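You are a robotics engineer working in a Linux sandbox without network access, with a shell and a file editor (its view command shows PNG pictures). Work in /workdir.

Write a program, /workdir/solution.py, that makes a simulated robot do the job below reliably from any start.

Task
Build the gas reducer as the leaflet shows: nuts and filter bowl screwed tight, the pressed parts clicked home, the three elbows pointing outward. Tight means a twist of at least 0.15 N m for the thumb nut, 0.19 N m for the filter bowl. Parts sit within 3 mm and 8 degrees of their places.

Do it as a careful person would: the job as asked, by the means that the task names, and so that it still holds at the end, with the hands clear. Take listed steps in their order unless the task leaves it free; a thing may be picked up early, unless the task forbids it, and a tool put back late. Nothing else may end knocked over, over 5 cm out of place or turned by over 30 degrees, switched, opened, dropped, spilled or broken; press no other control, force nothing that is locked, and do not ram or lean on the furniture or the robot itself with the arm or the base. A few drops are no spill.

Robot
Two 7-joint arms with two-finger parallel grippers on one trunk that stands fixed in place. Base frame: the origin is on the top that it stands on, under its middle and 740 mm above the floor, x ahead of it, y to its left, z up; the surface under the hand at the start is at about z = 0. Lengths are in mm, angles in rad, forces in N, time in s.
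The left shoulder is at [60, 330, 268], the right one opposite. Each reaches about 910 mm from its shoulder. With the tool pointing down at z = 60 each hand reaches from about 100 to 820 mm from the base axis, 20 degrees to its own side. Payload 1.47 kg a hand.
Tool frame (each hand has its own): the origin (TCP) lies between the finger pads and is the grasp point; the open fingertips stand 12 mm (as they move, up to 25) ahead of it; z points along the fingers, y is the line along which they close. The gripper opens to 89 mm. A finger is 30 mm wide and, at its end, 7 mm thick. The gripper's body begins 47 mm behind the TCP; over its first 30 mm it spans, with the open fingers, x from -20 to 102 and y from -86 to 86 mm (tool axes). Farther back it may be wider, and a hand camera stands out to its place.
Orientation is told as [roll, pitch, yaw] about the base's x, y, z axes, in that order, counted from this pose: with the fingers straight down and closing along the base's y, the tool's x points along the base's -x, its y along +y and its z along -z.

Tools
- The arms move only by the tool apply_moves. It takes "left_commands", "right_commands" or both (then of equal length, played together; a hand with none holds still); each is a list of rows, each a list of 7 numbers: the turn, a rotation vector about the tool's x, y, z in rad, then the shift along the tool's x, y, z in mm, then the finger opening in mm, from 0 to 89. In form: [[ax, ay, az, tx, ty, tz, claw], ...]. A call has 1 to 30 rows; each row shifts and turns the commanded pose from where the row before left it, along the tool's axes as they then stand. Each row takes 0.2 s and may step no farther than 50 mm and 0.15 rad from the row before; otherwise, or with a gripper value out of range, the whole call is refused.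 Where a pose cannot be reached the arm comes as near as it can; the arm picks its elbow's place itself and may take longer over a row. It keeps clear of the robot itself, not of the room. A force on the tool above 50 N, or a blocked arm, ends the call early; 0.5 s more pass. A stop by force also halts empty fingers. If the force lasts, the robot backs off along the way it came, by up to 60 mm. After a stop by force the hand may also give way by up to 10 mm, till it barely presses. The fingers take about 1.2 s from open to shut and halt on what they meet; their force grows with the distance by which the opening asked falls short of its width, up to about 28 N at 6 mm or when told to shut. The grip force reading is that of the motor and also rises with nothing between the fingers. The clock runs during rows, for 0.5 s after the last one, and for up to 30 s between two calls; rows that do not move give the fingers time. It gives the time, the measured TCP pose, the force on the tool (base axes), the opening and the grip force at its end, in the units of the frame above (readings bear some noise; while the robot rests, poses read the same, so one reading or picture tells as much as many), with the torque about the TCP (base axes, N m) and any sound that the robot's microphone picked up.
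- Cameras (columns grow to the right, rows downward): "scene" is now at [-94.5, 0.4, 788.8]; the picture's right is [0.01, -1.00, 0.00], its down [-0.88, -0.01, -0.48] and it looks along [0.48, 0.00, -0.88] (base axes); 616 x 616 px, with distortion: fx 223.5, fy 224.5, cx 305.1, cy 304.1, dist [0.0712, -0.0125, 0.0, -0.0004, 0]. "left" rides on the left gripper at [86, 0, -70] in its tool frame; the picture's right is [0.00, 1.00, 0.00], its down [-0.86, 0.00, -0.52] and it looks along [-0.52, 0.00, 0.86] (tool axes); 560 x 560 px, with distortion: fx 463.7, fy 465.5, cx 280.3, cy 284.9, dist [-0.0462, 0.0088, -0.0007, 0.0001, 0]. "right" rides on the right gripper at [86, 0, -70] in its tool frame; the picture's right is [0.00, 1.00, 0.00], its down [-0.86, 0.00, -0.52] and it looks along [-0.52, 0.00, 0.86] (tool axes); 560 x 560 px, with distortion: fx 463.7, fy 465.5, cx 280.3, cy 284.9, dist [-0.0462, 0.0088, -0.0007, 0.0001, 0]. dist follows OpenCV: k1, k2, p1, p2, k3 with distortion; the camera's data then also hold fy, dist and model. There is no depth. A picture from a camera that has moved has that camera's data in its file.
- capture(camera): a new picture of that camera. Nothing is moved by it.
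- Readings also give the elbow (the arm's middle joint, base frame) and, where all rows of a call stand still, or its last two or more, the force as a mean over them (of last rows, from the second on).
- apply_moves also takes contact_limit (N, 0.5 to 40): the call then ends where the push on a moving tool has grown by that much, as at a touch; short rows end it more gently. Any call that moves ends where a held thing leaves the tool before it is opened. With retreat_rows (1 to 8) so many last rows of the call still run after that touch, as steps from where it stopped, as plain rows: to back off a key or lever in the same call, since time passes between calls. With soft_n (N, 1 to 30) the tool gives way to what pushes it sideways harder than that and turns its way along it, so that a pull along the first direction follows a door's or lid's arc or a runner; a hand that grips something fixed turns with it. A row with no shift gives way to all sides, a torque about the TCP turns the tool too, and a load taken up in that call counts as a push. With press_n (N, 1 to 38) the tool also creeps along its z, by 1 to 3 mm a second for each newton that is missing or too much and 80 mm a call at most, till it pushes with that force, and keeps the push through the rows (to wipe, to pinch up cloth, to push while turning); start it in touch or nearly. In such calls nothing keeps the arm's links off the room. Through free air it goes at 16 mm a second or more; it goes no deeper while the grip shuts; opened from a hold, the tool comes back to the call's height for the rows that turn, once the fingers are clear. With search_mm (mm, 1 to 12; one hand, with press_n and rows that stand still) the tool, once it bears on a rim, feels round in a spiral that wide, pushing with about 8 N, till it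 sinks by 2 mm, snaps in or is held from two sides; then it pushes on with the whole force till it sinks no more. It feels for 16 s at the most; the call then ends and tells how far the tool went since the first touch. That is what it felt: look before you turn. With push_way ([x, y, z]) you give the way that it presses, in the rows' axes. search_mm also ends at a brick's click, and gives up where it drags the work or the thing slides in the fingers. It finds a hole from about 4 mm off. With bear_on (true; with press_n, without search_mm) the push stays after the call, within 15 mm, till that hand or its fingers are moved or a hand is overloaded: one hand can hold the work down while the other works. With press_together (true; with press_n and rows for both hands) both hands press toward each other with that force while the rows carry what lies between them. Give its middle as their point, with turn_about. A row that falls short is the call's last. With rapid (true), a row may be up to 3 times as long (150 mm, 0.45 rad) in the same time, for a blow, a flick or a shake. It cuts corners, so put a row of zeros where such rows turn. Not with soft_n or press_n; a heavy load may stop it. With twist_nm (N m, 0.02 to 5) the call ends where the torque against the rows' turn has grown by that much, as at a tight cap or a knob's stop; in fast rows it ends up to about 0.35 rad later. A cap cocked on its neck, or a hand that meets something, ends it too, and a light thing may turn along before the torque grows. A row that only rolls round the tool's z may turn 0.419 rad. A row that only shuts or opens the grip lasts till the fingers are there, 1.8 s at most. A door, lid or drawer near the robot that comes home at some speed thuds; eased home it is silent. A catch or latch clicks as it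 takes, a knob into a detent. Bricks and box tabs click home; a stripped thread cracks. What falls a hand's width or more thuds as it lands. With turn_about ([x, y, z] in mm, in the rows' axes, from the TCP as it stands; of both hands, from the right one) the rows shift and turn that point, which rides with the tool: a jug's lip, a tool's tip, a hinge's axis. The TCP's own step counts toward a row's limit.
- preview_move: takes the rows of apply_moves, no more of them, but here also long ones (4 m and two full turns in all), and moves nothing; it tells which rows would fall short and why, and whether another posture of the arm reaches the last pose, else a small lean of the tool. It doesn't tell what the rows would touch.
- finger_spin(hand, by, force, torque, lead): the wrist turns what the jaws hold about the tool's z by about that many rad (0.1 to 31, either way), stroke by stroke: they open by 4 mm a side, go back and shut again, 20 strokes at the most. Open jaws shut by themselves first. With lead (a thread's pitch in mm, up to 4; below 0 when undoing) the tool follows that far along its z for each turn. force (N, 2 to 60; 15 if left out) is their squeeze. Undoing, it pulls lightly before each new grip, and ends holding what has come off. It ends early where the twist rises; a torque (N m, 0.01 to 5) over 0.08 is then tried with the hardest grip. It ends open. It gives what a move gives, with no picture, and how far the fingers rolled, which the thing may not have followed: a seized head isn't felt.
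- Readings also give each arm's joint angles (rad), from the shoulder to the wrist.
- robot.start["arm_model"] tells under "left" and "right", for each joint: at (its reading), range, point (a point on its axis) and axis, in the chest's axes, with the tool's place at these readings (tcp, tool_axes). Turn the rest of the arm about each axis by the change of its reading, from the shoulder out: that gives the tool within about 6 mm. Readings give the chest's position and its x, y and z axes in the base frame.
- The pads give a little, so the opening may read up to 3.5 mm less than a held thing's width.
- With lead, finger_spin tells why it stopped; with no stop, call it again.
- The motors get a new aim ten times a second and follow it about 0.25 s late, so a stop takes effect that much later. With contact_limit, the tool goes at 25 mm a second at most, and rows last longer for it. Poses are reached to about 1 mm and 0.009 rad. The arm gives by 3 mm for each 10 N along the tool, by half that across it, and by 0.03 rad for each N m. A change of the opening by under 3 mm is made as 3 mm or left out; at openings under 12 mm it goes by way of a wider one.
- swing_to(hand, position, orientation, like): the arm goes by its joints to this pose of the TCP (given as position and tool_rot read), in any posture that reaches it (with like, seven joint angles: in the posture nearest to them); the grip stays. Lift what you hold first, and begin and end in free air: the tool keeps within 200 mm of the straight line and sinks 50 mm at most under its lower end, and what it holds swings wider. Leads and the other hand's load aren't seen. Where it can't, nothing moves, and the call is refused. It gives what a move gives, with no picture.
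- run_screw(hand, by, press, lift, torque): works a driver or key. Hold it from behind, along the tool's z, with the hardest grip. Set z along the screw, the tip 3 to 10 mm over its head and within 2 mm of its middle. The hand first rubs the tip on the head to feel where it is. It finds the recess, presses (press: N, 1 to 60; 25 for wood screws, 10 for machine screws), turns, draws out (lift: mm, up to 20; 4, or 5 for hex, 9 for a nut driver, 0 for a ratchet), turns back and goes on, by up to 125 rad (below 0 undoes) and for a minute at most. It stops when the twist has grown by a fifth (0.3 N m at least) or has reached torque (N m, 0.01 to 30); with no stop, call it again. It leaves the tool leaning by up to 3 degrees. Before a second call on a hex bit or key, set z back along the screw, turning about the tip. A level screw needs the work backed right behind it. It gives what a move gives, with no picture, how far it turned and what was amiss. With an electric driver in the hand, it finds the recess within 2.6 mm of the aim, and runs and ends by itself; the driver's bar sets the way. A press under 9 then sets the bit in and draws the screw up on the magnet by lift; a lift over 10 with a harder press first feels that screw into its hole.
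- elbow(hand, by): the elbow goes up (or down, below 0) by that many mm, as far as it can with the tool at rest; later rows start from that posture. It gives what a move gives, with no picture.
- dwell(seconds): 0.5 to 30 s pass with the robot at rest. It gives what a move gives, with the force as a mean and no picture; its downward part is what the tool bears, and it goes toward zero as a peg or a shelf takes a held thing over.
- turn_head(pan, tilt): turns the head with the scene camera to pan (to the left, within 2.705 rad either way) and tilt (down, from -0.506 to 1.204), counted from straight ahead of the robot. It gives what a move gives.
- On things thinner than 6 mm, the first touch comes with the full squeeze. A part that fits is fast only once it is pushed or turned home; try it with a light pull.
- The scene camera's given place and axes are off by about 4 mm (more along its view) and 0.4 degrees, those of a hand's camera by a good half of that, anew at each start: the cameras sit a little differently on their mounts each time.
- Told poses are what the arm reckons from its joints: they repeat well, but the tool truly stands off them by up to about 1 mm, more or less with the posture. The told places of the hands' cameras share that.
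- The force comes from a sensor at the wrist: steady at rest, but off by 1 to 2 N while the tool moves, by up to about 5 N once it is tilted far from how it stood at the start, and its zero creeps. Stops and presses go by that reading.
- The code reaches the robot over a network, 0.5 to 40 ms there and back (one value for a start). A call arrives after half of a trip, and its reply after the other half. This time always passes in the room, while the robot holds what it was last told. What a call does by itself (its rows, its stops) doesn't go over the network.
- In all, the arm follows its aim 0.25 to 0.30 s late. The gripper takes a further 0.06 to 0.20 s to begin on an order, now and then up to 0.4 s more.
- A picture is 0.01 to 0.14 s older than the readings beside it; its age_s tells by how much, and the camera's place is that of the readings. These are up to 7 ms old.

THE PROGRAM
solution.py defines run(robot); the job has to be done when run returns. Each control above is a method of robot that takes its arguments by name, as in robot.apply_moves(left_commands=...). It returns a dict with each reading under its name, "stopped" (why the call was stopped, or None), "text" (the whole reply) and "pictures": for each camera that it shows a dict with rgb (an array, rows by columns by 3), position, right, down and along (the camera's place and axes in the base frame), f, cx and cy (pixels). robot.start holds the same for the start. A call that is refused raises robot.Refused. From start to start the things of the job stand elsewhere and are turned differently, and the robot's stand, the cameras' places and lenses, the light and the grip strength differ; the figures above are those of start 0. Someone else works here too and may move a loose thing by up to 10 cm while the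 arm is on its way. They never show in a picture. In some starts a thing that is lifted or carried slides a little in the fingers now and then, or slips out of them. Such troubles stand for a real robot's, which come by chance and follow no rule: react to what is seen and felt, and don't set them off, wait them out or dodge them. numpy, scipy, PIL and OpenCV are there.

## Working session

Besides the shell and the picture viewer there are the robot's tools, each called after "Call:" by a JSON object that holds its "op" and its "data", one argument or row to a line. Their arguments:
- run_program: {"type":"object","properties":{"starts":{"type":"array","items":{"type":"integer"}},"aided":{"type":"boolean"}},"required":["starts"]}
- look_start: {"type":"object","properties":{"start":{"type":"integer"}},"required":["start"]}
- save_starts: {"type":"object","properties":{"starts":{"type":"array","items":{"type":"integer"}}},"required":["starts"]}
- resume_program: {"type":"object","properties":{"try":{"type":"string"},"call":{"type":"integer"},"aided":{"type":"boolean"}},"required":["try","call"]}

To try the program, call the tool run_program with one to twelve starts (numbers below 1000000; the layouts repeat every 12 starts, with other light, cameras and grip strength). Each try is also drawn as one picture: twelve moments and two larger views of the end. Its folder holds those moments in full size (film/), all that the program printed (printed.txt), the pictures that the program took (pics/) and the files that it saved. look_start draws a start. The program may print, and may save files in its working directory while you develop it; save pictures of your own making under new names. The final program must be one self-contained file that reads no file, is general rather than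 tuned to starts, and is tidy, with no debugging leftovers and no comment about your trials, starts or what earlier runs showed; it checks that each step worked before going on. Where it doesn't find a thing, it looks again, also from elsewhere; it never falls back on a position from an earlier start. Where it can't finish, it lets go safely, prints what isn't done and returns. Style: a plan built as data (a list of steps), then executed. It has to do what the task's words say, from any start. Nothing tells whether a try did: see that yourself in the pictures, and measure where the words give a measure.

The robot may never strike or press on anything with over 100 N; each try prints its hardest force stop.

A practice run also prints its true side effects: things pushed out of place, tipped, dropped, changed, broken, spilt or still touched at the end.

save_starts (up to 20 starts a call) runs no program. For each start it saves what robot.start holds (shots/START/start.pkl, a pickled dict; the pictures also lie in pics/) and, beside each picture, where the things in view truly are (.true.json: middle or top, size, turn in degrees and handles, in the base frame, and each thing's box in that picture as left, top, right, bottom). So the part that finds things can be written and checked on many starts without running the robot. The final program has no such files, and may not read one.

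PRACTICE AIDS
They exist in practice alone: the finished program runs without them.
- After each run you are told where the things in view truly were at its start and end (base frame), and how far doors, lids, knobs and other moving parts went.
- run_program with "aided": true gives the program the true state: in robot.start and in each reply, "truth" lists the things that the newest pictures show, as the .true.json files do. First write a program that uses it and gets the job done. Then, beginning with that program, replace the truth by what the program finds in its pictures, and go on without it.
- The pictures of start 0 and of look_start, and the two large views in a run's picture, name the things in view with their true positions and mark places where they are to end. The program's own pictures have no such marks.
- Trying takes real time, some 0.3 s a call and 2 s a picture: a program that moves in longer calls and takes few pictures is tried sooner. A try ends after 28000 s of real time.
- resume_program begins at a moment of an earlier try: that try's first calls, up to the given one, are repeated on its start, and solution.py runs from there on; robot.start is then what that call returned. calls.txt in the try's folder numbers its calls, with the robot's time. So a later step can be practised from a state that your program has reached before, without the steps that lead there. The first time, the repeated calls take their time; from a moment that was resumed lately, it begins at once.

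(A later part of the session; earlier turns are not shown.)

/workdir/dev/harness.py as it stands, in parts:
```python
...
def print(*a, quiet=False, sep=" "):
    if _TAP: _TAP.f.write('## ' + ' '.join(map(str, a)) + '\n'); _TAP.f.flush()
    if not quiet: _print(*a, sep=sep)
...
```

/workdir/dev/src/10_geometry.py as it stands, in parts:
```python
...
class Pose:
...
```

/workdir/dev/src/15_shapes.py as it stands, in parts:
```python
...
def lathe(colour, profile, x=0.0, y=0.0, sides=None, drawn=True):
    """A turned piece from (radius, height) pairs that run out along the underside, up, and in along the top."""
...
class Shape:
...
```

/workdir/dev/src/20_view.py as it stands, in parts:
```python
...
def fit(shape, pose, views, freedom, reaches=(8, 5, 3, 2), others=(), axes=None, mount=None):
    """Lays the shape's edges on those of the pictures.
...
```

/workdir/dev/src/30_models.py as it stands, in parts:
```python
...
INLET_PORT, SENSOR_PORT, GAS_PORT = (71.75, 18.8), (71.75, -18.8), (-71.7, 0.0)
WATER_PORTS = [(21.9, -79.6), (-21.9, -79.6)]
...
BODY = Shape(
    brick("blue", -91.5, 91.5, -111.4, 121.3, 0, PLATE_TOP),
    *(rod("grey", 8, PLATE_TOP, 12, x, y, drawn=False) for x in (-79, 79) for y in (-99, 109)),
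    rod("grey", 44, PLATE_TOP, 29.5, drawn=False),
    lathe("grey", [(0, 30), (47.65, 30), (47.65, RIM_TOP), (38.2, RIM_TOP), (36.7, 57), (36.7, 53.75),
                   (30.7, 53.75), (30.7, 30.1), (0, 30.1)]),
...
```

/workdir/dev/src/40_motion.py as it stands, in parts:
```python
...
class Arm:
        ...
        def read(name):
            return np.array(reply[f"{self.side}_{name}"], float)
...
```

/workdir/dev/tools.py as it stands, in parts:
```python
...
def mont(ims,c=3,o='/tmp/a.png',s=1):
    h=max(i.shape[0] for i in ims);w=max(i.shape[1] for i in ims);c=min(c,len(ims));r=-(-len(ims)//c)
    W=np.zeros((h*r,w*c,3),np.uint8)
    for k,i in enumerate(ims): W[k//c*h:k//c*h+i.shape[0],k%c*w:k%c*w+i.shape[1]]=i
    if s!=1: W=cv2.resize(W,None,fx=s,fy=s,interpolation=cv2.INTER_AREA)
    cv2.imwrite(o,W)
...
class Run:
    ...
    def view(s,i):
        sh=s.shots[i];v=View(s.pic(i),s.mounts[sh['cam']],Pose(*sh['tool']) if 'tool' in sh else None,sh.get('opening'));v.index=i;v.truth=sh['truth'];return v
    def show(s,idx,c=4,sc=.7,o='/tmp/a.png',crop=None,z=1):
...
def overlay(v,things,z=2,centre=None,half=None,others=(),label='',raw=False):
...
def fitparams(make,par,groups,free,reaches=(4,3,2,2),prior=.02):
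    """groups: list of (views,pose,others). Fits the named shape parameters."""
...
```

```bash
cd /workdir && for s in 1 10 11 12 3 5 6 7 8; do echo "--- $s"; grep '##' runs/016_start$s/log.txt | awk '/===== inlet/{f=1} f' | grep -E 'touch|search|pushed|measure|top|pressed|move |hold' | head -12 | cut -c1-150; done
```

```text
--- 1
## no move 3
## no move 9
## move right yaw -3.63 tilt -0.45 open 31.5 to [157. 127.   9.] yaw -2.36 tries 1
## hold [ 0.12 -0.43 -0.  ] [-0.01 -0.31 -0.  ] 0.67
## hold [ 0.23 -0.38 -1.88] [-0.08 -0.2  -0.04] 0.81
## move right yaw 0.79 tilt 0.8 open 31.5 to [417. 219.  37.] yaw -4.44 tries 1
## hold [-0.16 -0.26  0.  ] [ 0.   -0.08 -0.01] 0.85
## hold [-0.11 -0.26  0.74] [-0.01  0.82 -0.04] 0.86
## touch True [-0.15 -0.04  4.33]
## search [-0.39 -0.77  1.24] 
## pushed 12 [-0.36 -0.56  0.42] [-0.3 -6.  14. ]
## pushed 18 [-0.27 -0.59  0.17] [-1.4 -7.2 20.6]
--- 10
## move right yaw -0.73 tilt 0.95 open 31.5 to [417. -31.  36.] yaw -1.78 tries 1
## hold [-0.23  0.11 -0.  ] [-0.   -0.55  0.  ] 0.91
## hold [-0.25  0.11 -0.09] [-0.   -0.84  0.  ] 0.89
## touch True [-0.68 -0.92  5.57]
## search [0.5  3.53 2.15] 
## pushed 12 [0.39 3.52 2.05] [-4.4 -2.7 14.2]
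## pushed 18 [0.1  3.78 1.45] [-4.2 -3.  21.8]
## pushed 24 [ 0.14  4.29 -3.65] [-1.7  0.1 22.2]
## measure [ 0.06 -0.01  0.47] [ 0.1  -0.03] yaw -98.2 0.49 346
## measure [-0.03  0.06 -1.35] [-0.    0.08] yaw -98.2 0.22 303
## measure [0.05 0.02 3.35] [0.05 0.01] yaw -98.2 0.26 309
## measure [-0.01  0.01  2.62] [0.01 0.  ] yaw -98.2 0.24 307
--- 11
## move right yaw -0.2 tilt 0.95 open 31.5 to [417. 119.  36.] yaw -3.86 tries 1
## hold [ 0.02 -0.04  0.  ] [-0.   -0.4   0.02] 0.9
## hold [-0.03 -0.05  0.55] [-0.03 -0.59  0.14] 0.92
## touch True [0.8  0.02 4.6 ]
## search [ 0.89 -0.13  2.82] 
## pushed 12 [ 0.89 -0.02  2.69] [ 2.6 -3.8 12.7]
## pushed 18 [0.93 0.05 1.37] [ 2.1 -4.7 19.2]
## pushed 24 [0.93 0.03 1.31] [ 1.9 -4.9 25.7]
## measure [0.03 0.01 4.73] [0.07 0.07] yaw 138.8 0.33 393
## measure [-0.01  0.02  4.91] [-0.02  0.05] yaw 138.8 0.32 306
## measure [-0.01 -0.01 -0.33] [-0.   -0.06] yaw 138.8 0.24 301
--- 12
## no move 0
## move right yaw -2.31 tilt -0.6 open 38 to [157. 153.   9.] yaw -2.36 tries 1
## hold [-0.32  0.14 -0.  ] [-0. -0. -0.] 0.73
## hold [-0.87  0.15 -0.24] [-0.12 -0.61  0.15] 0.81
## move right yaw -0.78 tilt 0.95 open 31.5 to [416.  18.  36.] yaw -3.66 tries 1
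## hold [-0.09 -0.43  0.  ] [ 0.   -0.78 -0.  ] 0.83
## hold [-0.14 -0.42  0.42] [ 0.03 -1.43 -0.15] 0.87
## touch True [0.22 0.75 3.95]
## search [0.47 0.6  1.87] ): it sank and bears again, or is held from two sides; the com
## pushed 12 [0.48 0.61 1.79] [-0.8 -1.7 13.9]
## pushed 18 [0.36 1.   0.54] [-0.8 -1.5 19. ]
## pushed 24 [ 0.39  0.91 -0.33] [-1.2 -1.6 25.6]
--- 3
## no move 0
## move right yaw -0.74 tilt 0.0 open 31.5 to [ 480. -257.    9.] yaw -1.57 tries 1
## hold [ 0.26  0.03 -0.  ] [-0.    0.03 -0.  ] 0.86
## hold [ 0.2  -0.05 -0.99] [-0.03 -0.08 -0.02] 0.91
## no move 0
## move right yaw -3.13 tilt 0.0 open 31.5 to [ 472. -237.    9.] yaw -3.93 tries 1
## hold [ 0.35  0.01 -0.  ] [-0.01  0.37 -0.01] 0.84
## hold [ 0.34  0.05 -1.1 ] [-0.36  0.61 -0.33] 0.91
## move right yaw -0.77 tilt 0.95 open 31.5 to [416. 119.  36.] yaw -4.43 tries 1
## hold [-0.33 -0.2   0.  ] [ 0.   -0.38 -0.02] 0.91
## hold [-0.36 -0.2   0.32] [ 0.02 -0.55 -0.15] 0.91
## touch True [0.07 0.4  4.2 ]
--- 5
## no move 0
## move right yaw -3.48 tilt 0.0 open 31.5 to [ 492. -351.    9.] yaw -3.14 tries 1
## hold [-0.17  0.53 -0.  ] [-0.01  0.23 -0.01] 0.87
## hold [-0.13  0.52 -0.51] [-0.1   0.72 -0.09] 0.87
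## no move 0
## move right yaw -3.13 tilt 0.0 open 31.5 to [ 492. -351.    9.] yaw -3.14 tries 1
## hold [ 0.2   0.24 -0.  ] [-0.01  0.17 -0.01] 0.69
## hold [ 0.4   0.16 -2.36] [-0.43  1.46 -0.43] 0.87
## no move 0
## move right yaw -3.12 tilt 0.0 open 31.5 to [ 492. -351.    9.] yaw -3.14 tries 1
## hold [-0.19  0.16 -0.  ] [ 0.02 -0.14  0.02] 0.82
## hold [-0.11  0.17 -1.32] [0.2 0.6 0.2] 0.89
--- 6
## no move 0
## move right yaw -3.34 tilt 0.0 open 31.5 to [ 480. -182.    9.] yaw -1.57 tries 1
## hold [ 0.67  0.12 -0.  ] [ 0.01 -0.    0.01] 0.78
## hold [ 0.63  0.03 -1.59] [-0.12  0.2  -0.12] 0.87
## move right yaw -4.7 tilt 0.95 open 31.5 to [418.  19.  36.] yaw -3.65 tries 1
## hold [ 0.16 -0.29  0.  ] [-0.   -0.47  0.01] 0.83
## hold [ 0.14 -0.31  0.16] [-0.06 -0.94  0.3 ] 0.85
## touch True [0.77 0.25 4.71]
## search [0.49 0.37 3.45] ): it sank and bears again, or is held from two sides; the com
## pushed 12 [0.56 0.23 2.93] [ 0.4 -1.  12.7]
## pushed 18 [0.5  0.39 1.49] [ 0.4 -0.7 18.7]
## pushed 24 [ 0.37 -0.01  0.75] [ 0.1 -1.  26.8]
--- 7
## no move 0
## move right yaw -2.67 tilt -0.3 open 31.5 to [453. -62.   9.] yaw -2.36 tries 1
## no move 0
## move right yaw -3.11 tilt 0.0 open 31.5 to [457. -70.   9.] yaw -3.14 tries 1
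## hold [0.28 0.27 0.  ] [0.01 0.15 0.01] 0.76
## hold [ 0.31  0.26 -1.63] [0.17 3.16 0.19] 0.82
## move left yaw -3.15 tilt 0.95 open 31.5 to [417. 118.  36.] yaw -4.46 tries 1
## hold [-0.25  0.07  0.  ] [ 0.   -0.49 -0.02] 0.84
## hold [ 0.01 -0.01  2.4 ] [ 0.05  2.57 -0.4 ] 0.72
## touch True [-0.47  0.61  5.05]
## search [ 0.02 -1.05  2.17] 
## pushed 12 [ 0.02 -1.14  1.88] [ 3.1  5.9 11.9]
--- 8
## move right yaw -1.03 tilt 0.95 open 31.5 to [417. 219.  36.] yaw -4.43 tries 1
## hold [0.38 0.04 0.  ] [-0.   -0.45  0.01] 0.86
## hold [0.35 0.04 0.58] [-0.05 -0.75  0.21] 0.89
## touch True [-0.02  0.49  5.  ]
## search [0.02 0.02 1.27] ): it sank and bears again, or is held from two sides; the com
## pushed 12 [ 0.01 -0.01  1.08] [-1.3 -3.6 13.3]
## pushed 18 [-0.18 -0.09  0.97] [-2.1 -4.4 20.7]
## pushed 24 [-0.16 -0.12  0.9 ] [-1.3 -2.8 25.8]
## measure [-0.    0.    2.73] [0.01 0.02] yaw 107.9 0.35 353
## measure [ 0.03  0.01 -0.35] [0.15 0.  ] yaw 107.9 0.33 296
## measure [ 0.01 -0.02 -0.18] [-0.03 -0.04] yaw 107.9 0.24 299
```

```bash
cd /workdir && grep '##' runs/016_start9/log.txt | cut -c1-260 | head -30; echo; grep '##' runs/016_start3/log.txt | awk '/===== inlet/{f=1} f' | cut -c1-170 | tail -32; cat > /tmp/t.py <<'E'
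exec(open('/workdir/dev/tools.py').read())
r=Run(16,9)
print([(i,s.get('by')) for i,s in enumerate(r.shots)])
r.show([0,len(r.shots)-1],2,1)
E
python3 /tmp/t.py
```

```text
## fixture [347.86 106.42   0.  ] 0.01 0.7
## fixture [518.58  84.58   0.  ] 0.0 0.98
## fixture [ 259.89 -147.41    0.  ] -0.05 0.97
## calibrate left [345.12 100.06   0.21] 0.77 [-0.12  3.63  1.42]
## calibrate right [345.46  99.56   0.13] 0.81 [1.93 0.97 2.17]
## seen filter bowl[470.  -1.]-0? gas elbow[ 194. -317.]0 water elbow[453. -87.]0 water elbow[327. -23.]0 temperature sensor[388. -48.]-0 inlet bung[ 317. -223.]0 adjuster cap[149.   6.]1 thumb nut[  29. -135.]1 thumb nut[ 360. -108.]1
## seen valve lever[387. 262.]1? spring seat[192. 257.]1 main spring[147. 108.]1 adjuster cap[150.   7.]1 filter element[269. 300.]1 ring magnet[211. 157.]1 valve pin[343. 345.]1
## seen filter bowl[471.  -4.]-0 water elbow[454. -89.]0 temperature sensor[389. -50.]-0 inlet bung[ 317. -225.]0? thumb nut[ 361. -111.]1? thumb nut[ 512. -315.]1
## seen filter bowl[471.  -2.]-0 water elbow[454. -88.]0 water elbow[328. -24.]0 valve lever[387. 260.]1 temperature sensor[389. -48.]-0 thumb nut[475.  98.]1 thumb nut[ 362. -109.]1? valve pin[344. 343.]1
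## seen cover[449. 483.]1? diaphragm[182. 464.]1 filter element[269. 302.]1 valve lever[386. 262.]1? valve pin[343. 345.]1
## seen cover[450. 483.]1? gas elbow[389. 263.]-1?
## seen diaphragm[182. 464.]1 filter element[269. 302.]1
## seen filter bowl[471.  -1.]-0? valve lever[387. 261.]1 filter element[270. 301.]1? thumb nut[475.  99.]1 valve pin[441. -87.]-0?
## seen inlet bung[ 316. -223.]0 gas elbow[ 193. -316.]0 thumb nut[  29. -135.]1
## seen cover[450. 484.]1?
## seen filter bowl[469.  -0.]-0 water elbow[454. -87.]0 water elbow[327. -23.]0 inlet bung[ 317. -222.]0 temperature sensor[389. -47.]-0 thumb nut[ 512. -313.]1 thumb nut[475.  99.]1? thumb nut[ 361. -108.]1
## seen cover[450. 482.]1? valve lever[387. 262.]1
## seen diaphragm[182. 463.]1? main spring[146. 108.]1 spring seat[191. 257.]1 filter element[268. 300.]1 adjuster cap[149.   7.]1 valve lever[385. 261.]1? ring magnet[210. 158.]1 valve pin[342. 345.]1
## seen thumb nut[ 511. -315.]1
## seen gas elbow[ 193. -317.]0 inlet bung[ 315. -224.]0? spring seat[ 510. -317.]1?
## ===== inlet bung
## seen inlet bung[ 316. -224.]0 gas elbow[ 194. -317.]0
## no move 0
## no move 0
## no move 0
## no move 0
## no move 0
## no move 0
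## no move 0
## inlet bung: the inlet bung cannot be gripped where it lies

## seen cover[357. 521.]1? diaphragm[219. 470.]1 filter bowl[470. 421.]-0? gas elbow[159.  91.]0 valve lever[174. 299.]1 spring seat[336. 313.]1 temperature sensor[288. 3
## seen filter bowl[471. 421.]-0? water elbow[438. -76.]0 main spring[466. 155.]1 spring seat[337. 314.]1? spring seat[404. 114.]0 adjuster cap[476.  52.]1 ring magnet[43
## seen cover[357. 522.]1 diaphragm[219. 471.]1? filter bowl[471. 423.]-0 filter element[368. 389.]1
## seen water elbow[ 146. -140.]0 gas elbow[160.  90.]0
## seen filter bowl[472. 422.]-0
## seen water elbow[439. -76.]0 thumb nut[402. 135.]1 adjuster cap[477.  52.]1 thumb nut[369. -78.]1 thumb nut[ 373. -128.]1? thumb nut[ 364. -225.]-0?
## seen water elbow[439. -78.]0? thumb nut[368. -80.]1 thumb nut[ 372. -130.]1 thumb nut[ 363. -229.]1 temperature sensor[ 348. -312.]-1
## seen diaphragm[219. 470.]1 cover[357. 523.]1?
## seen main spring[466. 155.]1 spring seat[337. 314.]1 inlet bung[405. 107.]1 filter element[369. 387.]1 adjuster cap[477.  51.]1 ring magnet[435. 313.]1 temperature sen
## seen water elbow[438. -77.]0 temperature sensor[290. 316.]-0 spring seat[337. 313.]1 main spring[466. 154.]1 adjuster cap[477.  51.]1 spring seat[411. 113.]0 thumb nut
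## seen main spring[467. 154.]1? gas elbow[160.  92.]0 water elbow[438. -77.]0 inlet bung[435. 123.]0 valve lever[175. 299.]1? adjuster cap[476.  51.]1? thumb nut[ 371. -
## seen main spring[465. 154.]1 adjuster cap[476.  51.]1
## seen water elbow[438. -77.]0? main spring[466. 155.]1 filter element[368. 387.]1 adjuster cap[476.  52.]1 spring seat[408. 109.]1 filter bowl[472. 421.]-0? thumb nut[3
## seen water elbow[439. -77.]0 water elbow[ 147. -139.]0? main spring[467. 155.]1? adjuster cap[477.  51.]1 thumb nut[ 347. -312.]1 thumb nut[420. 136.]1 thumb nut[ 363.
## seen cover[358. 522.]1? diaphragm[220. 471.]1? filter bowl[471. 422.]-0 main spring[466. 154.]1 filter element[368. 388.]1 temperature sensor[290. 318.]-0 spring seat[
## seen gas elbow[159.  91.]0 valve lever[174. 298.]1 spring seat[335. 312.]1 temperature sensor[288. 315.]-0
## seen main spring[467. 153.]1 water elbow[439. -77.]0 spring seat[407. 127.]0 thumb nut[ 363. -228.]1 adjuster cap[477.  51.]1 thumb nut[369. -79.]1 thumb nut[ 373. -12
## seen cover[357. 522.]1 diaphragm[219. 470.]1 filter bowl[471. 422.]-0? spring seat[336. 313.]1 temperature sensor[289. 317.]-0 filter element[367. 388.]1
## seen gas elbow[402. 500.]0? filter bowl[472. 421.]-0? ring magnet[435. 314.]1?
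## seen water elbow[ 147. -139.]0 thumb nut[ 346. -312.]1? thumb nut[367. -80.]1 thumb nut[ 362. -229.]1 thumb nut[ 371. -130.]1 valve pin[430. -81.]-0?
## seen water elbow[438. -77.]0 spring seat[337. 313.]1? main spring[466. 154.]1 spring seat[406. 114.]0 adjuster cap[477.  51.]1 ring magnet[435. 312.]1 thumb nut[368. -
## seen thumb nut[ 362. -231.]1
## seen thumb nut[ 361. -230.]1 thumb nut[ 345. -313.]1
## seen water elbow[439. -78.]0? main spring[466. 153.]1 spring seat[403. 116.]1 adjuster cap[477.  50.]1 ring magnet[434. 311.]1?
## seen cover[357. 523.]1? filter bowl[471. 423.]-0
## seen diaphragm[219. 470.]1 temperature sensor[288. 317.]-0?
## seen filter bowl[472. 422.]-0? ring magnet[435. 314.]1 main spring[466. 155.]1? valve pin[387. 286.]1?
## seen
## seen
## inlet bung: no inlet bung is to be seen
## Not done: inlet bung, temperature sensor, valve pin, valve lever, diaphragm, main spring, spring seat, cover, thumb nut, thumb nut, thumb nut, thumb nut, adjuster cap,
## real 973s, in calls 490s, pictures 79
[(0, None), (1, 'watch'), (2, 'watch'), (3, 'watch'), (4, 'watch'), (5, 'watch'), (6, 'watch'), (7, 'watch'), (8, 'watch'), (9, 'watch'), (10, 'watch'), (11, 'watch'), (12, 'watch'), (13, 'watch'), (14, 'watch'), (15, 'watch'), (16, 'watch'), (17, 'watch'), (18, 'watch'), (19, 'watch'), (20, 'watch'), (21, 'watch'), (22, 'watch'), (23, 'watch'), (24, 'watch'), (25, 'watch'), (26, 'watch')]
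```

View /tmp/a.png

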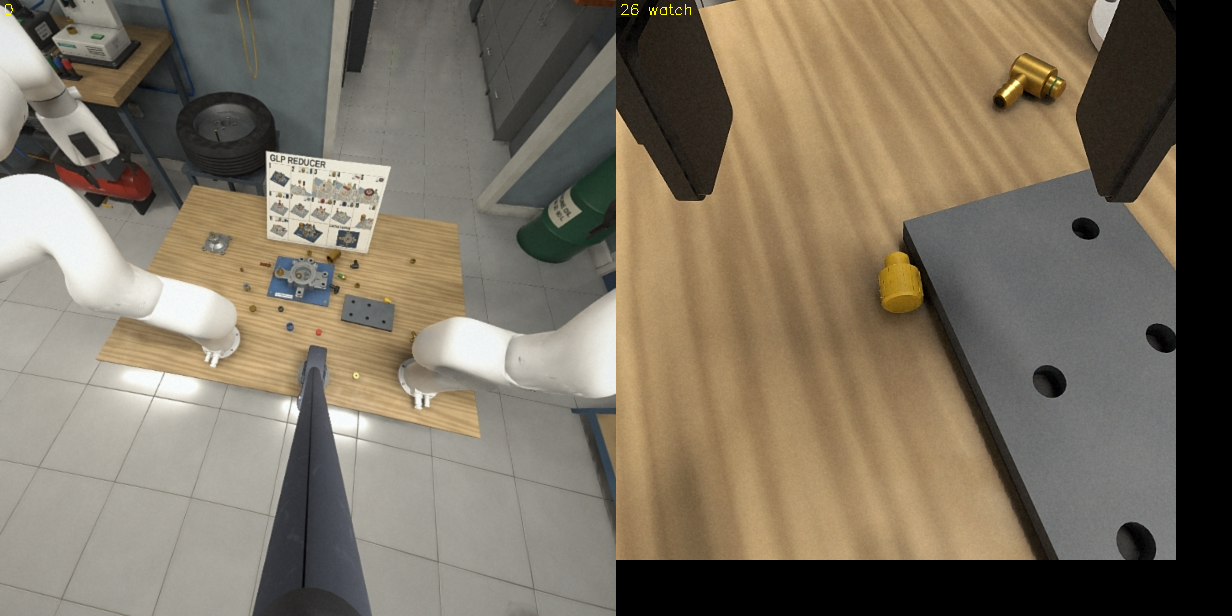

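```bash
cd /workdir && cat > /tmp/t.py <<'E'
exec(open('/workdir/dev/tools.py').read())
import re
G=[]
for s in (1,10,11,12,5,6,7,8):
    r=Run(16,s)
    L=[l for l in open(r.dir+'/log.txt') if l.startswith('## calibrate')]
    p=np.array(re.findall(r'\[(.*?)\]',L[0])[0].split(),float)
    for idx in ((1,2,3),(4,5,6)):
        vs=[r.view(i) for i in idx]
        f=fit(BODY,Pose(p),vs,(3,3,.4,0,0,.02),(8,5,3,2))
        G.append((vs,f.pose,[]))
    idx=[i for i,sh in enumerate(r.shots) if sh.get('by')=='check_hold']
for name,port in (('inlet',INLET_PORT),('sensor',SENSOR_PORT),('gas',GAS_PORT),('w0',WATER_PORTS[0]),('w1',WATER_PORTS[1])):
    def make(x,y,ro,rc,ri,top,ch): return Shape(lathe("grey", [(ro, 29), (ro, top), (rc, top), (ri, top-ch), (ri, 29)], x,y),spacing=1.5)
    par=dict(x=port[0],y=port[1],ro=11.15,rc=7.15,ri=5.85,top=40.8,ch=1.6)
    print(name,fitparams(make,par,[(v,p,[(BODY,p)][:0]) for v,p,_ in G],['x','y','ro','rc','ri','top'],reaches=(5,4,3,2,2)))
ims=[]
for vs,p,_ in G[:2]:
    for v in (vs[0],vs[2]):
        ims.append(overlay(v,[(BODY,p)],3,p((71.75,0,40)),90))
mont(ims,2)
E
python3 /tmp/t.py
```

```text
inlet {'x': 71.7, 'y': 18.84, 'ro': 11.15, 'rc': 7.18, 'ri': 5.88, 'top': 40.87, 'ch': 1.6}
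sensor {'x': 71.78, 'y': -17.08, 'ro': 11.26, 'rc': 5.8, 'ri': 5.85, 'top': 40.09, 'ch': 1.6}
gas {'x': -71.71, 'y': -0.01, 'ro': 11.12, 'rc': 7.14, 'ri': 5.97, 'top': 40.68, 'ch': 1.6}
w0 {'x': 21.94, 'y': -79.63, 'ro': 11.16, 'rc': 7.16, 'ri': 5.98, 'top': 40.86, 'ch': 1.6}
w1 {'x': -21.97, 'y': -79.63, 'ro': 11.1, 'rc': 7.14, 'ri': 5.95, 'top': 40.73, 'ch': 1.6}
```

View /tmp/a.png

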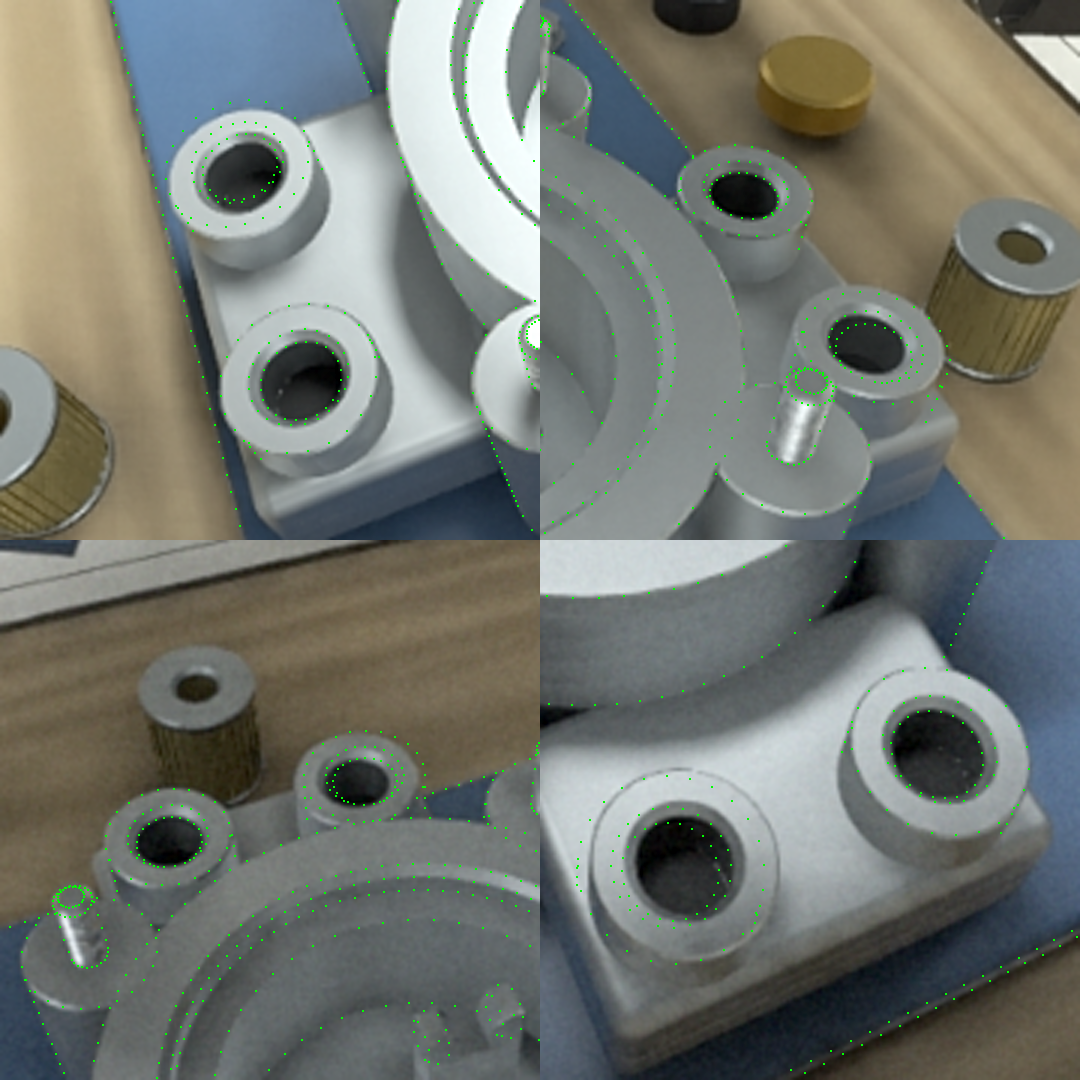

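```bash
cd /workdir && grep -n -B12 -A3 -E 'no way|fell short' runs/016_start3/log.txt | cut -c1-420 | head -60; echo; grep -n -B8 -A1 -E 'no way|fell short' runs/016_start6/log.txt | cut -c1-520 | head -30
```

```text
78-## there [ 0.08 -0.08  0.  ] 0.83 0.72
79-62 t123.3 apply_moves {'right':(1,[0.0,-0.0,-0.01,1.07,-0.27,10.0],31.5)} -> [200.0,148.7,80.7] [-0.003,-0.004,-0.726] [0.0,0.1,-0.2] [-0.02,-0.01,0.0] 31.3 0.1 q[0.2,0.8,1.3,2.0,-0.9,1.0,-0.5] 
80-63 t126.6 apply_moves {'right':(5,[0.0,0.0,0.0,-0.0,0.0,54.1],31.5),'contact_limit':6} -> [199.7,148.7,26.4] [-0.003,-0.004,-0.726] [0.0,0.1,0.1] [-0.02,0.0,0.01] 31.3 0.0 q[0.2,0.9,1.1,2.0,-1.0,1.0,-0.5] 
81-64 tNone capture {'camera':'right'} -> #16 
82-## there [0.01 0.1  0.  ] 0.81 0.28
83-## between [204.   145.11   8.98] up [-1.   -0.    0.02] off [-0.72  0.34 -0.2 ]
84-65 t128.6 apply_moves {'right':(3,[0.0,0.0,0.0,0.0,0.0,0.0],9.5)} -> [199.8,148.7,26.4] [-0.003,-0.004,-0.726] [0.0,0.0,0.1] [-0.01,-0.01,0.01] 18.1 17.8 q[0.2,0.9,1.1,2.0,-1.0,1.0,-0.5] 
85-## width 0.6
86-66 t129.9 apply_moves {'right':(4,[0.0,0.0,0.0,-0.26,-0.19,-65.0],9.5)} -> [199.9,148.8,91.6] [0.0,-0.002,-0.726] [-0.6,0.1,-0.3] [-0.01,-0.09,0.0] 18.1 17.6 q[0.1,0.8,1.3,2.0,-0.9,1.1,-0.5] 
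87-67 tNone preview_move {'right':(19,[0.01,-0.01,0.84,-493.17,80.29,70.67],9.5)} ->  right hand would fall short: row 2 (row 2: the arm would meet the other arm; short by 3.0 mm and 0.0 rad; another posture of the arm reaches the last pose)
88-68 tNone preview_move {'right':(21,[0.01,-0.01,0.84,-492.19,80.29,70.66],9.5)} ->  right hand would fall short: row 2, 3 (row 2: the arm would meet the other arm; short by 28.0 mm and 0.0 rad; another posture of the arm reaches the last pose)
89-69 tNone preview_move {'right':(25,[0.01,-0.01,0.84,-490.72,80.29,70.64],9.5)} ->  right hand would fall short: row 2, 3, 4, 5 (row 2: the arm would meet the other arm; short by 34.0 mm and 0.0 rad; another posture of the arm reaches the last pose)
90:## inlet bung: there is no way for the inlet bung to its place
91-## ===== inlet bung
92-70 tNone preview_move {'right':(26,[0.03,-0.0,2.42,-293.19,374.52,65.15],9.5)} ->  right hand would fall short: row 2 (row 2: the arm would meet the other arm; short by 3.0 mm and 0.0 rad; another posture of the arm reaches the last pose)
93-71 tNone preview_move {'right':(14,[0.03,-0.0,2.42,-312.4,357.84,65.36],9.5)} ->  right hand would fall short: row 1, 2, 3 (row 1: the arm would meet the other arm; short by 28.0 mm and 0.0 rad; another posture of the arm reaches the last pose)
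--
105-83 tNone preview_move {'right':(17,[0.03,0.0,3.2,-239.11,483.97,62.54],9.5)} ->  right hand would fall short: row 1, 2, 3 (row 1: the arm would meet the other arm; short by 28.0 mm and 0.0 rad; another posture of the arm reaches the last pose)
106-84 tNone preview_move {'right':(22,[0.02,-0.01,1.63,-558.21,249.86,70.54],9.5)} ->  right hand would fall short: row 2 (row 2: the arm would meet the other arm; short by 3.0 mm and 0.0 rad; another posture of the arm reaches the last pose)
107-85 tNone preview_move {'right':(24,[0.02,-0.01,1.63,-557.23,249.86,70.53],9.5)} ->  right hand would fall short: row 2, 3 (row 2: the arm would meet the other arm; short by 28.0 mm and 0.0 rad; another posture of the arm reaches the last pose)
108-86 tNone preview_move {'right':(19,[0.0,-0.02,0.06,-468.15,-95.97,69.88],9.5)} ->  right hand would fall short: row 2 (row 2: the arm would meet the other arm; short by 3.0 mm and 0.0 rad; another posture of the arm reaches the last pose)
109-87 tNone preview_move {'right':(21,[0.0,-0.02,0.06,-467.17,-95.97,69.87],9.5)} ->  right hand would fall short: row 2, 3 (row 2: the arm would meet the other arm; short by 28.0 mm and 0.0 rad; another posture of the arm reaches the last pose)
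110-88 tNone preview_move {'right':(19,[0.03,0.01,3.99,-44.46,459.7,60.47],9.5)} ->  right hand would fall short: row 1 (row 1: the arm would meet the other arm; short by 4.0 mm and 0.0 rad; another posture of the arm reaches the last pose)
111-89 tNone preview_move {'right':(20,[0.03,0.01,3.99,-42.79,459.96,60.44],9.5)} ->  right hand would fall short: row 1, 2, 3 (row 1: the arm would meet the other arm; short by 28.0 mm and 0.0 rad; another posture of the arm reaches the last pose)
112-90 tNone preview_move {'right':(22,[0.01,-0.01,0.84,-602.23,33.99,71.96],9.5)} ->  right hand would fall short: row 2 (row 2: the arm would meet the other arm; short by 3.0 mm and 0.0 rad; another posture of the arm reaches the last pose)
113-91 tNone preview_move {'right':(24,[0.01,-0.01,0.84,-601.25,33.99,71.95],9.5)} ->  right hand would fall short: row 2, 3 (row 2: the arm would meet the other arm; short by 28.0 mm and 0.0 rad; another posture of the arm reaches the last pose)
114-92 tNone preview_move {'right':(23,[0.02,0.01,4.77,101.74,253.36,63.26],9.5)} ->  every row is in reach
115-93 tNone preview_move {'right':(23,[0.02,0.01,4.77,101.74,253.36,63.26],9.5)} ->  every row is in reach
116-94 t133.6 apply_moves {'right':(30,[0.01,0.01,3.43,-11.95,275.87,-50.75],9.5)} -> [200.4,148.4,138.0] [0.0,-0.002,-0.726] [-0.1,0.4,-0.3] [-0.06,-0.03,0.0] 18.1 18.3 q[0.1,0.7,1.4,2.0,-0.8,1.1,-0.6] right hand out of reach, approached as far as the arm can: row 2 (row 2: the arm would meet the other arm; short by 3.0 mm and 0.0 rad)
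117:## inlet bung: the right arm fell short
118-## ===== inlet bung
119-95 tNone preview_move {'right':(22,[0.02,-0.01,2.42,-293.39,374.01,111.47],9.5)} ->  every row is in reach
120-96 tNone preview_move {'right':(22,[0.02,-0.01,2.42,-293.39,374.01,111.47],9.5)} ->  every row is in reach

180-125 t230.4 apply_moves {'left':(1,[0.0,-0.0,0.0,-8.85,0.29,4.67],29.6)} -> [134.0,-70.2,76.2] [0.003,1.08,1.131] [-0.3,-1.5,0.0] [0.03,-0.07,-0.04] 29.2 0.1 q[2.6,-1.3,-1.7,2.9,0.6,-0.4,-2.1] 
181-126 t233.6 apply_moves {'left':(5,[0.0,0.0,0.0,-44.0,0.0,23.52],29.6),'contact_limit':6} -> [134.4,-69.5,26.5] [0.004,1.082,1.129] [0.2,-1.1,0.3] [0.04,-0.05,-0.07] 29.2 0.1 q[2.7,-1.5,-1.9,2.8,0.4,-0.4,-2.2] 
182-127 tNone capture {'camera':'left'} -> #28 
183-## there [-0.56 -0.29  0.  ] 0.83 0.71
184-## between [124.06 -88.92   7.73] up [-1.    0.   -0.03] off [ 0.86  0.54 -0.11]
185-128 t235.6 apply_moves {'left':(3,[0.0,0.0,0.0,0.0,0.0,0.0],7.6)} -> [134.4,-69.5,26.5] [0.004,1.082,1.129] [0.1,-1.1,0.2] [0.04,-0.06,-0.06] 16.0 22.7 q[2.7,-1.5,-1.9,2.8,0.4,-0.4,-2.2] 
186-## width 0.4
187-129 t237.0 apply_moves {'left':(4,[0.0,0.0,0.0,57.39,0.12,-30.52],7.6)} -> [133.7,-69.7,91.0] [0.004,1.079,1.131] [0.2,-0.8,-0.4] [-0.03,-0.03,-0.05] 16.0 23.1 q[2.6,-1.3,-1.7,2.9,0.6,-0.4,-2.1] 
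188:## temperature sensor: there is no way for the temperature sensor to its place
189-## ===== temperature sensor
```

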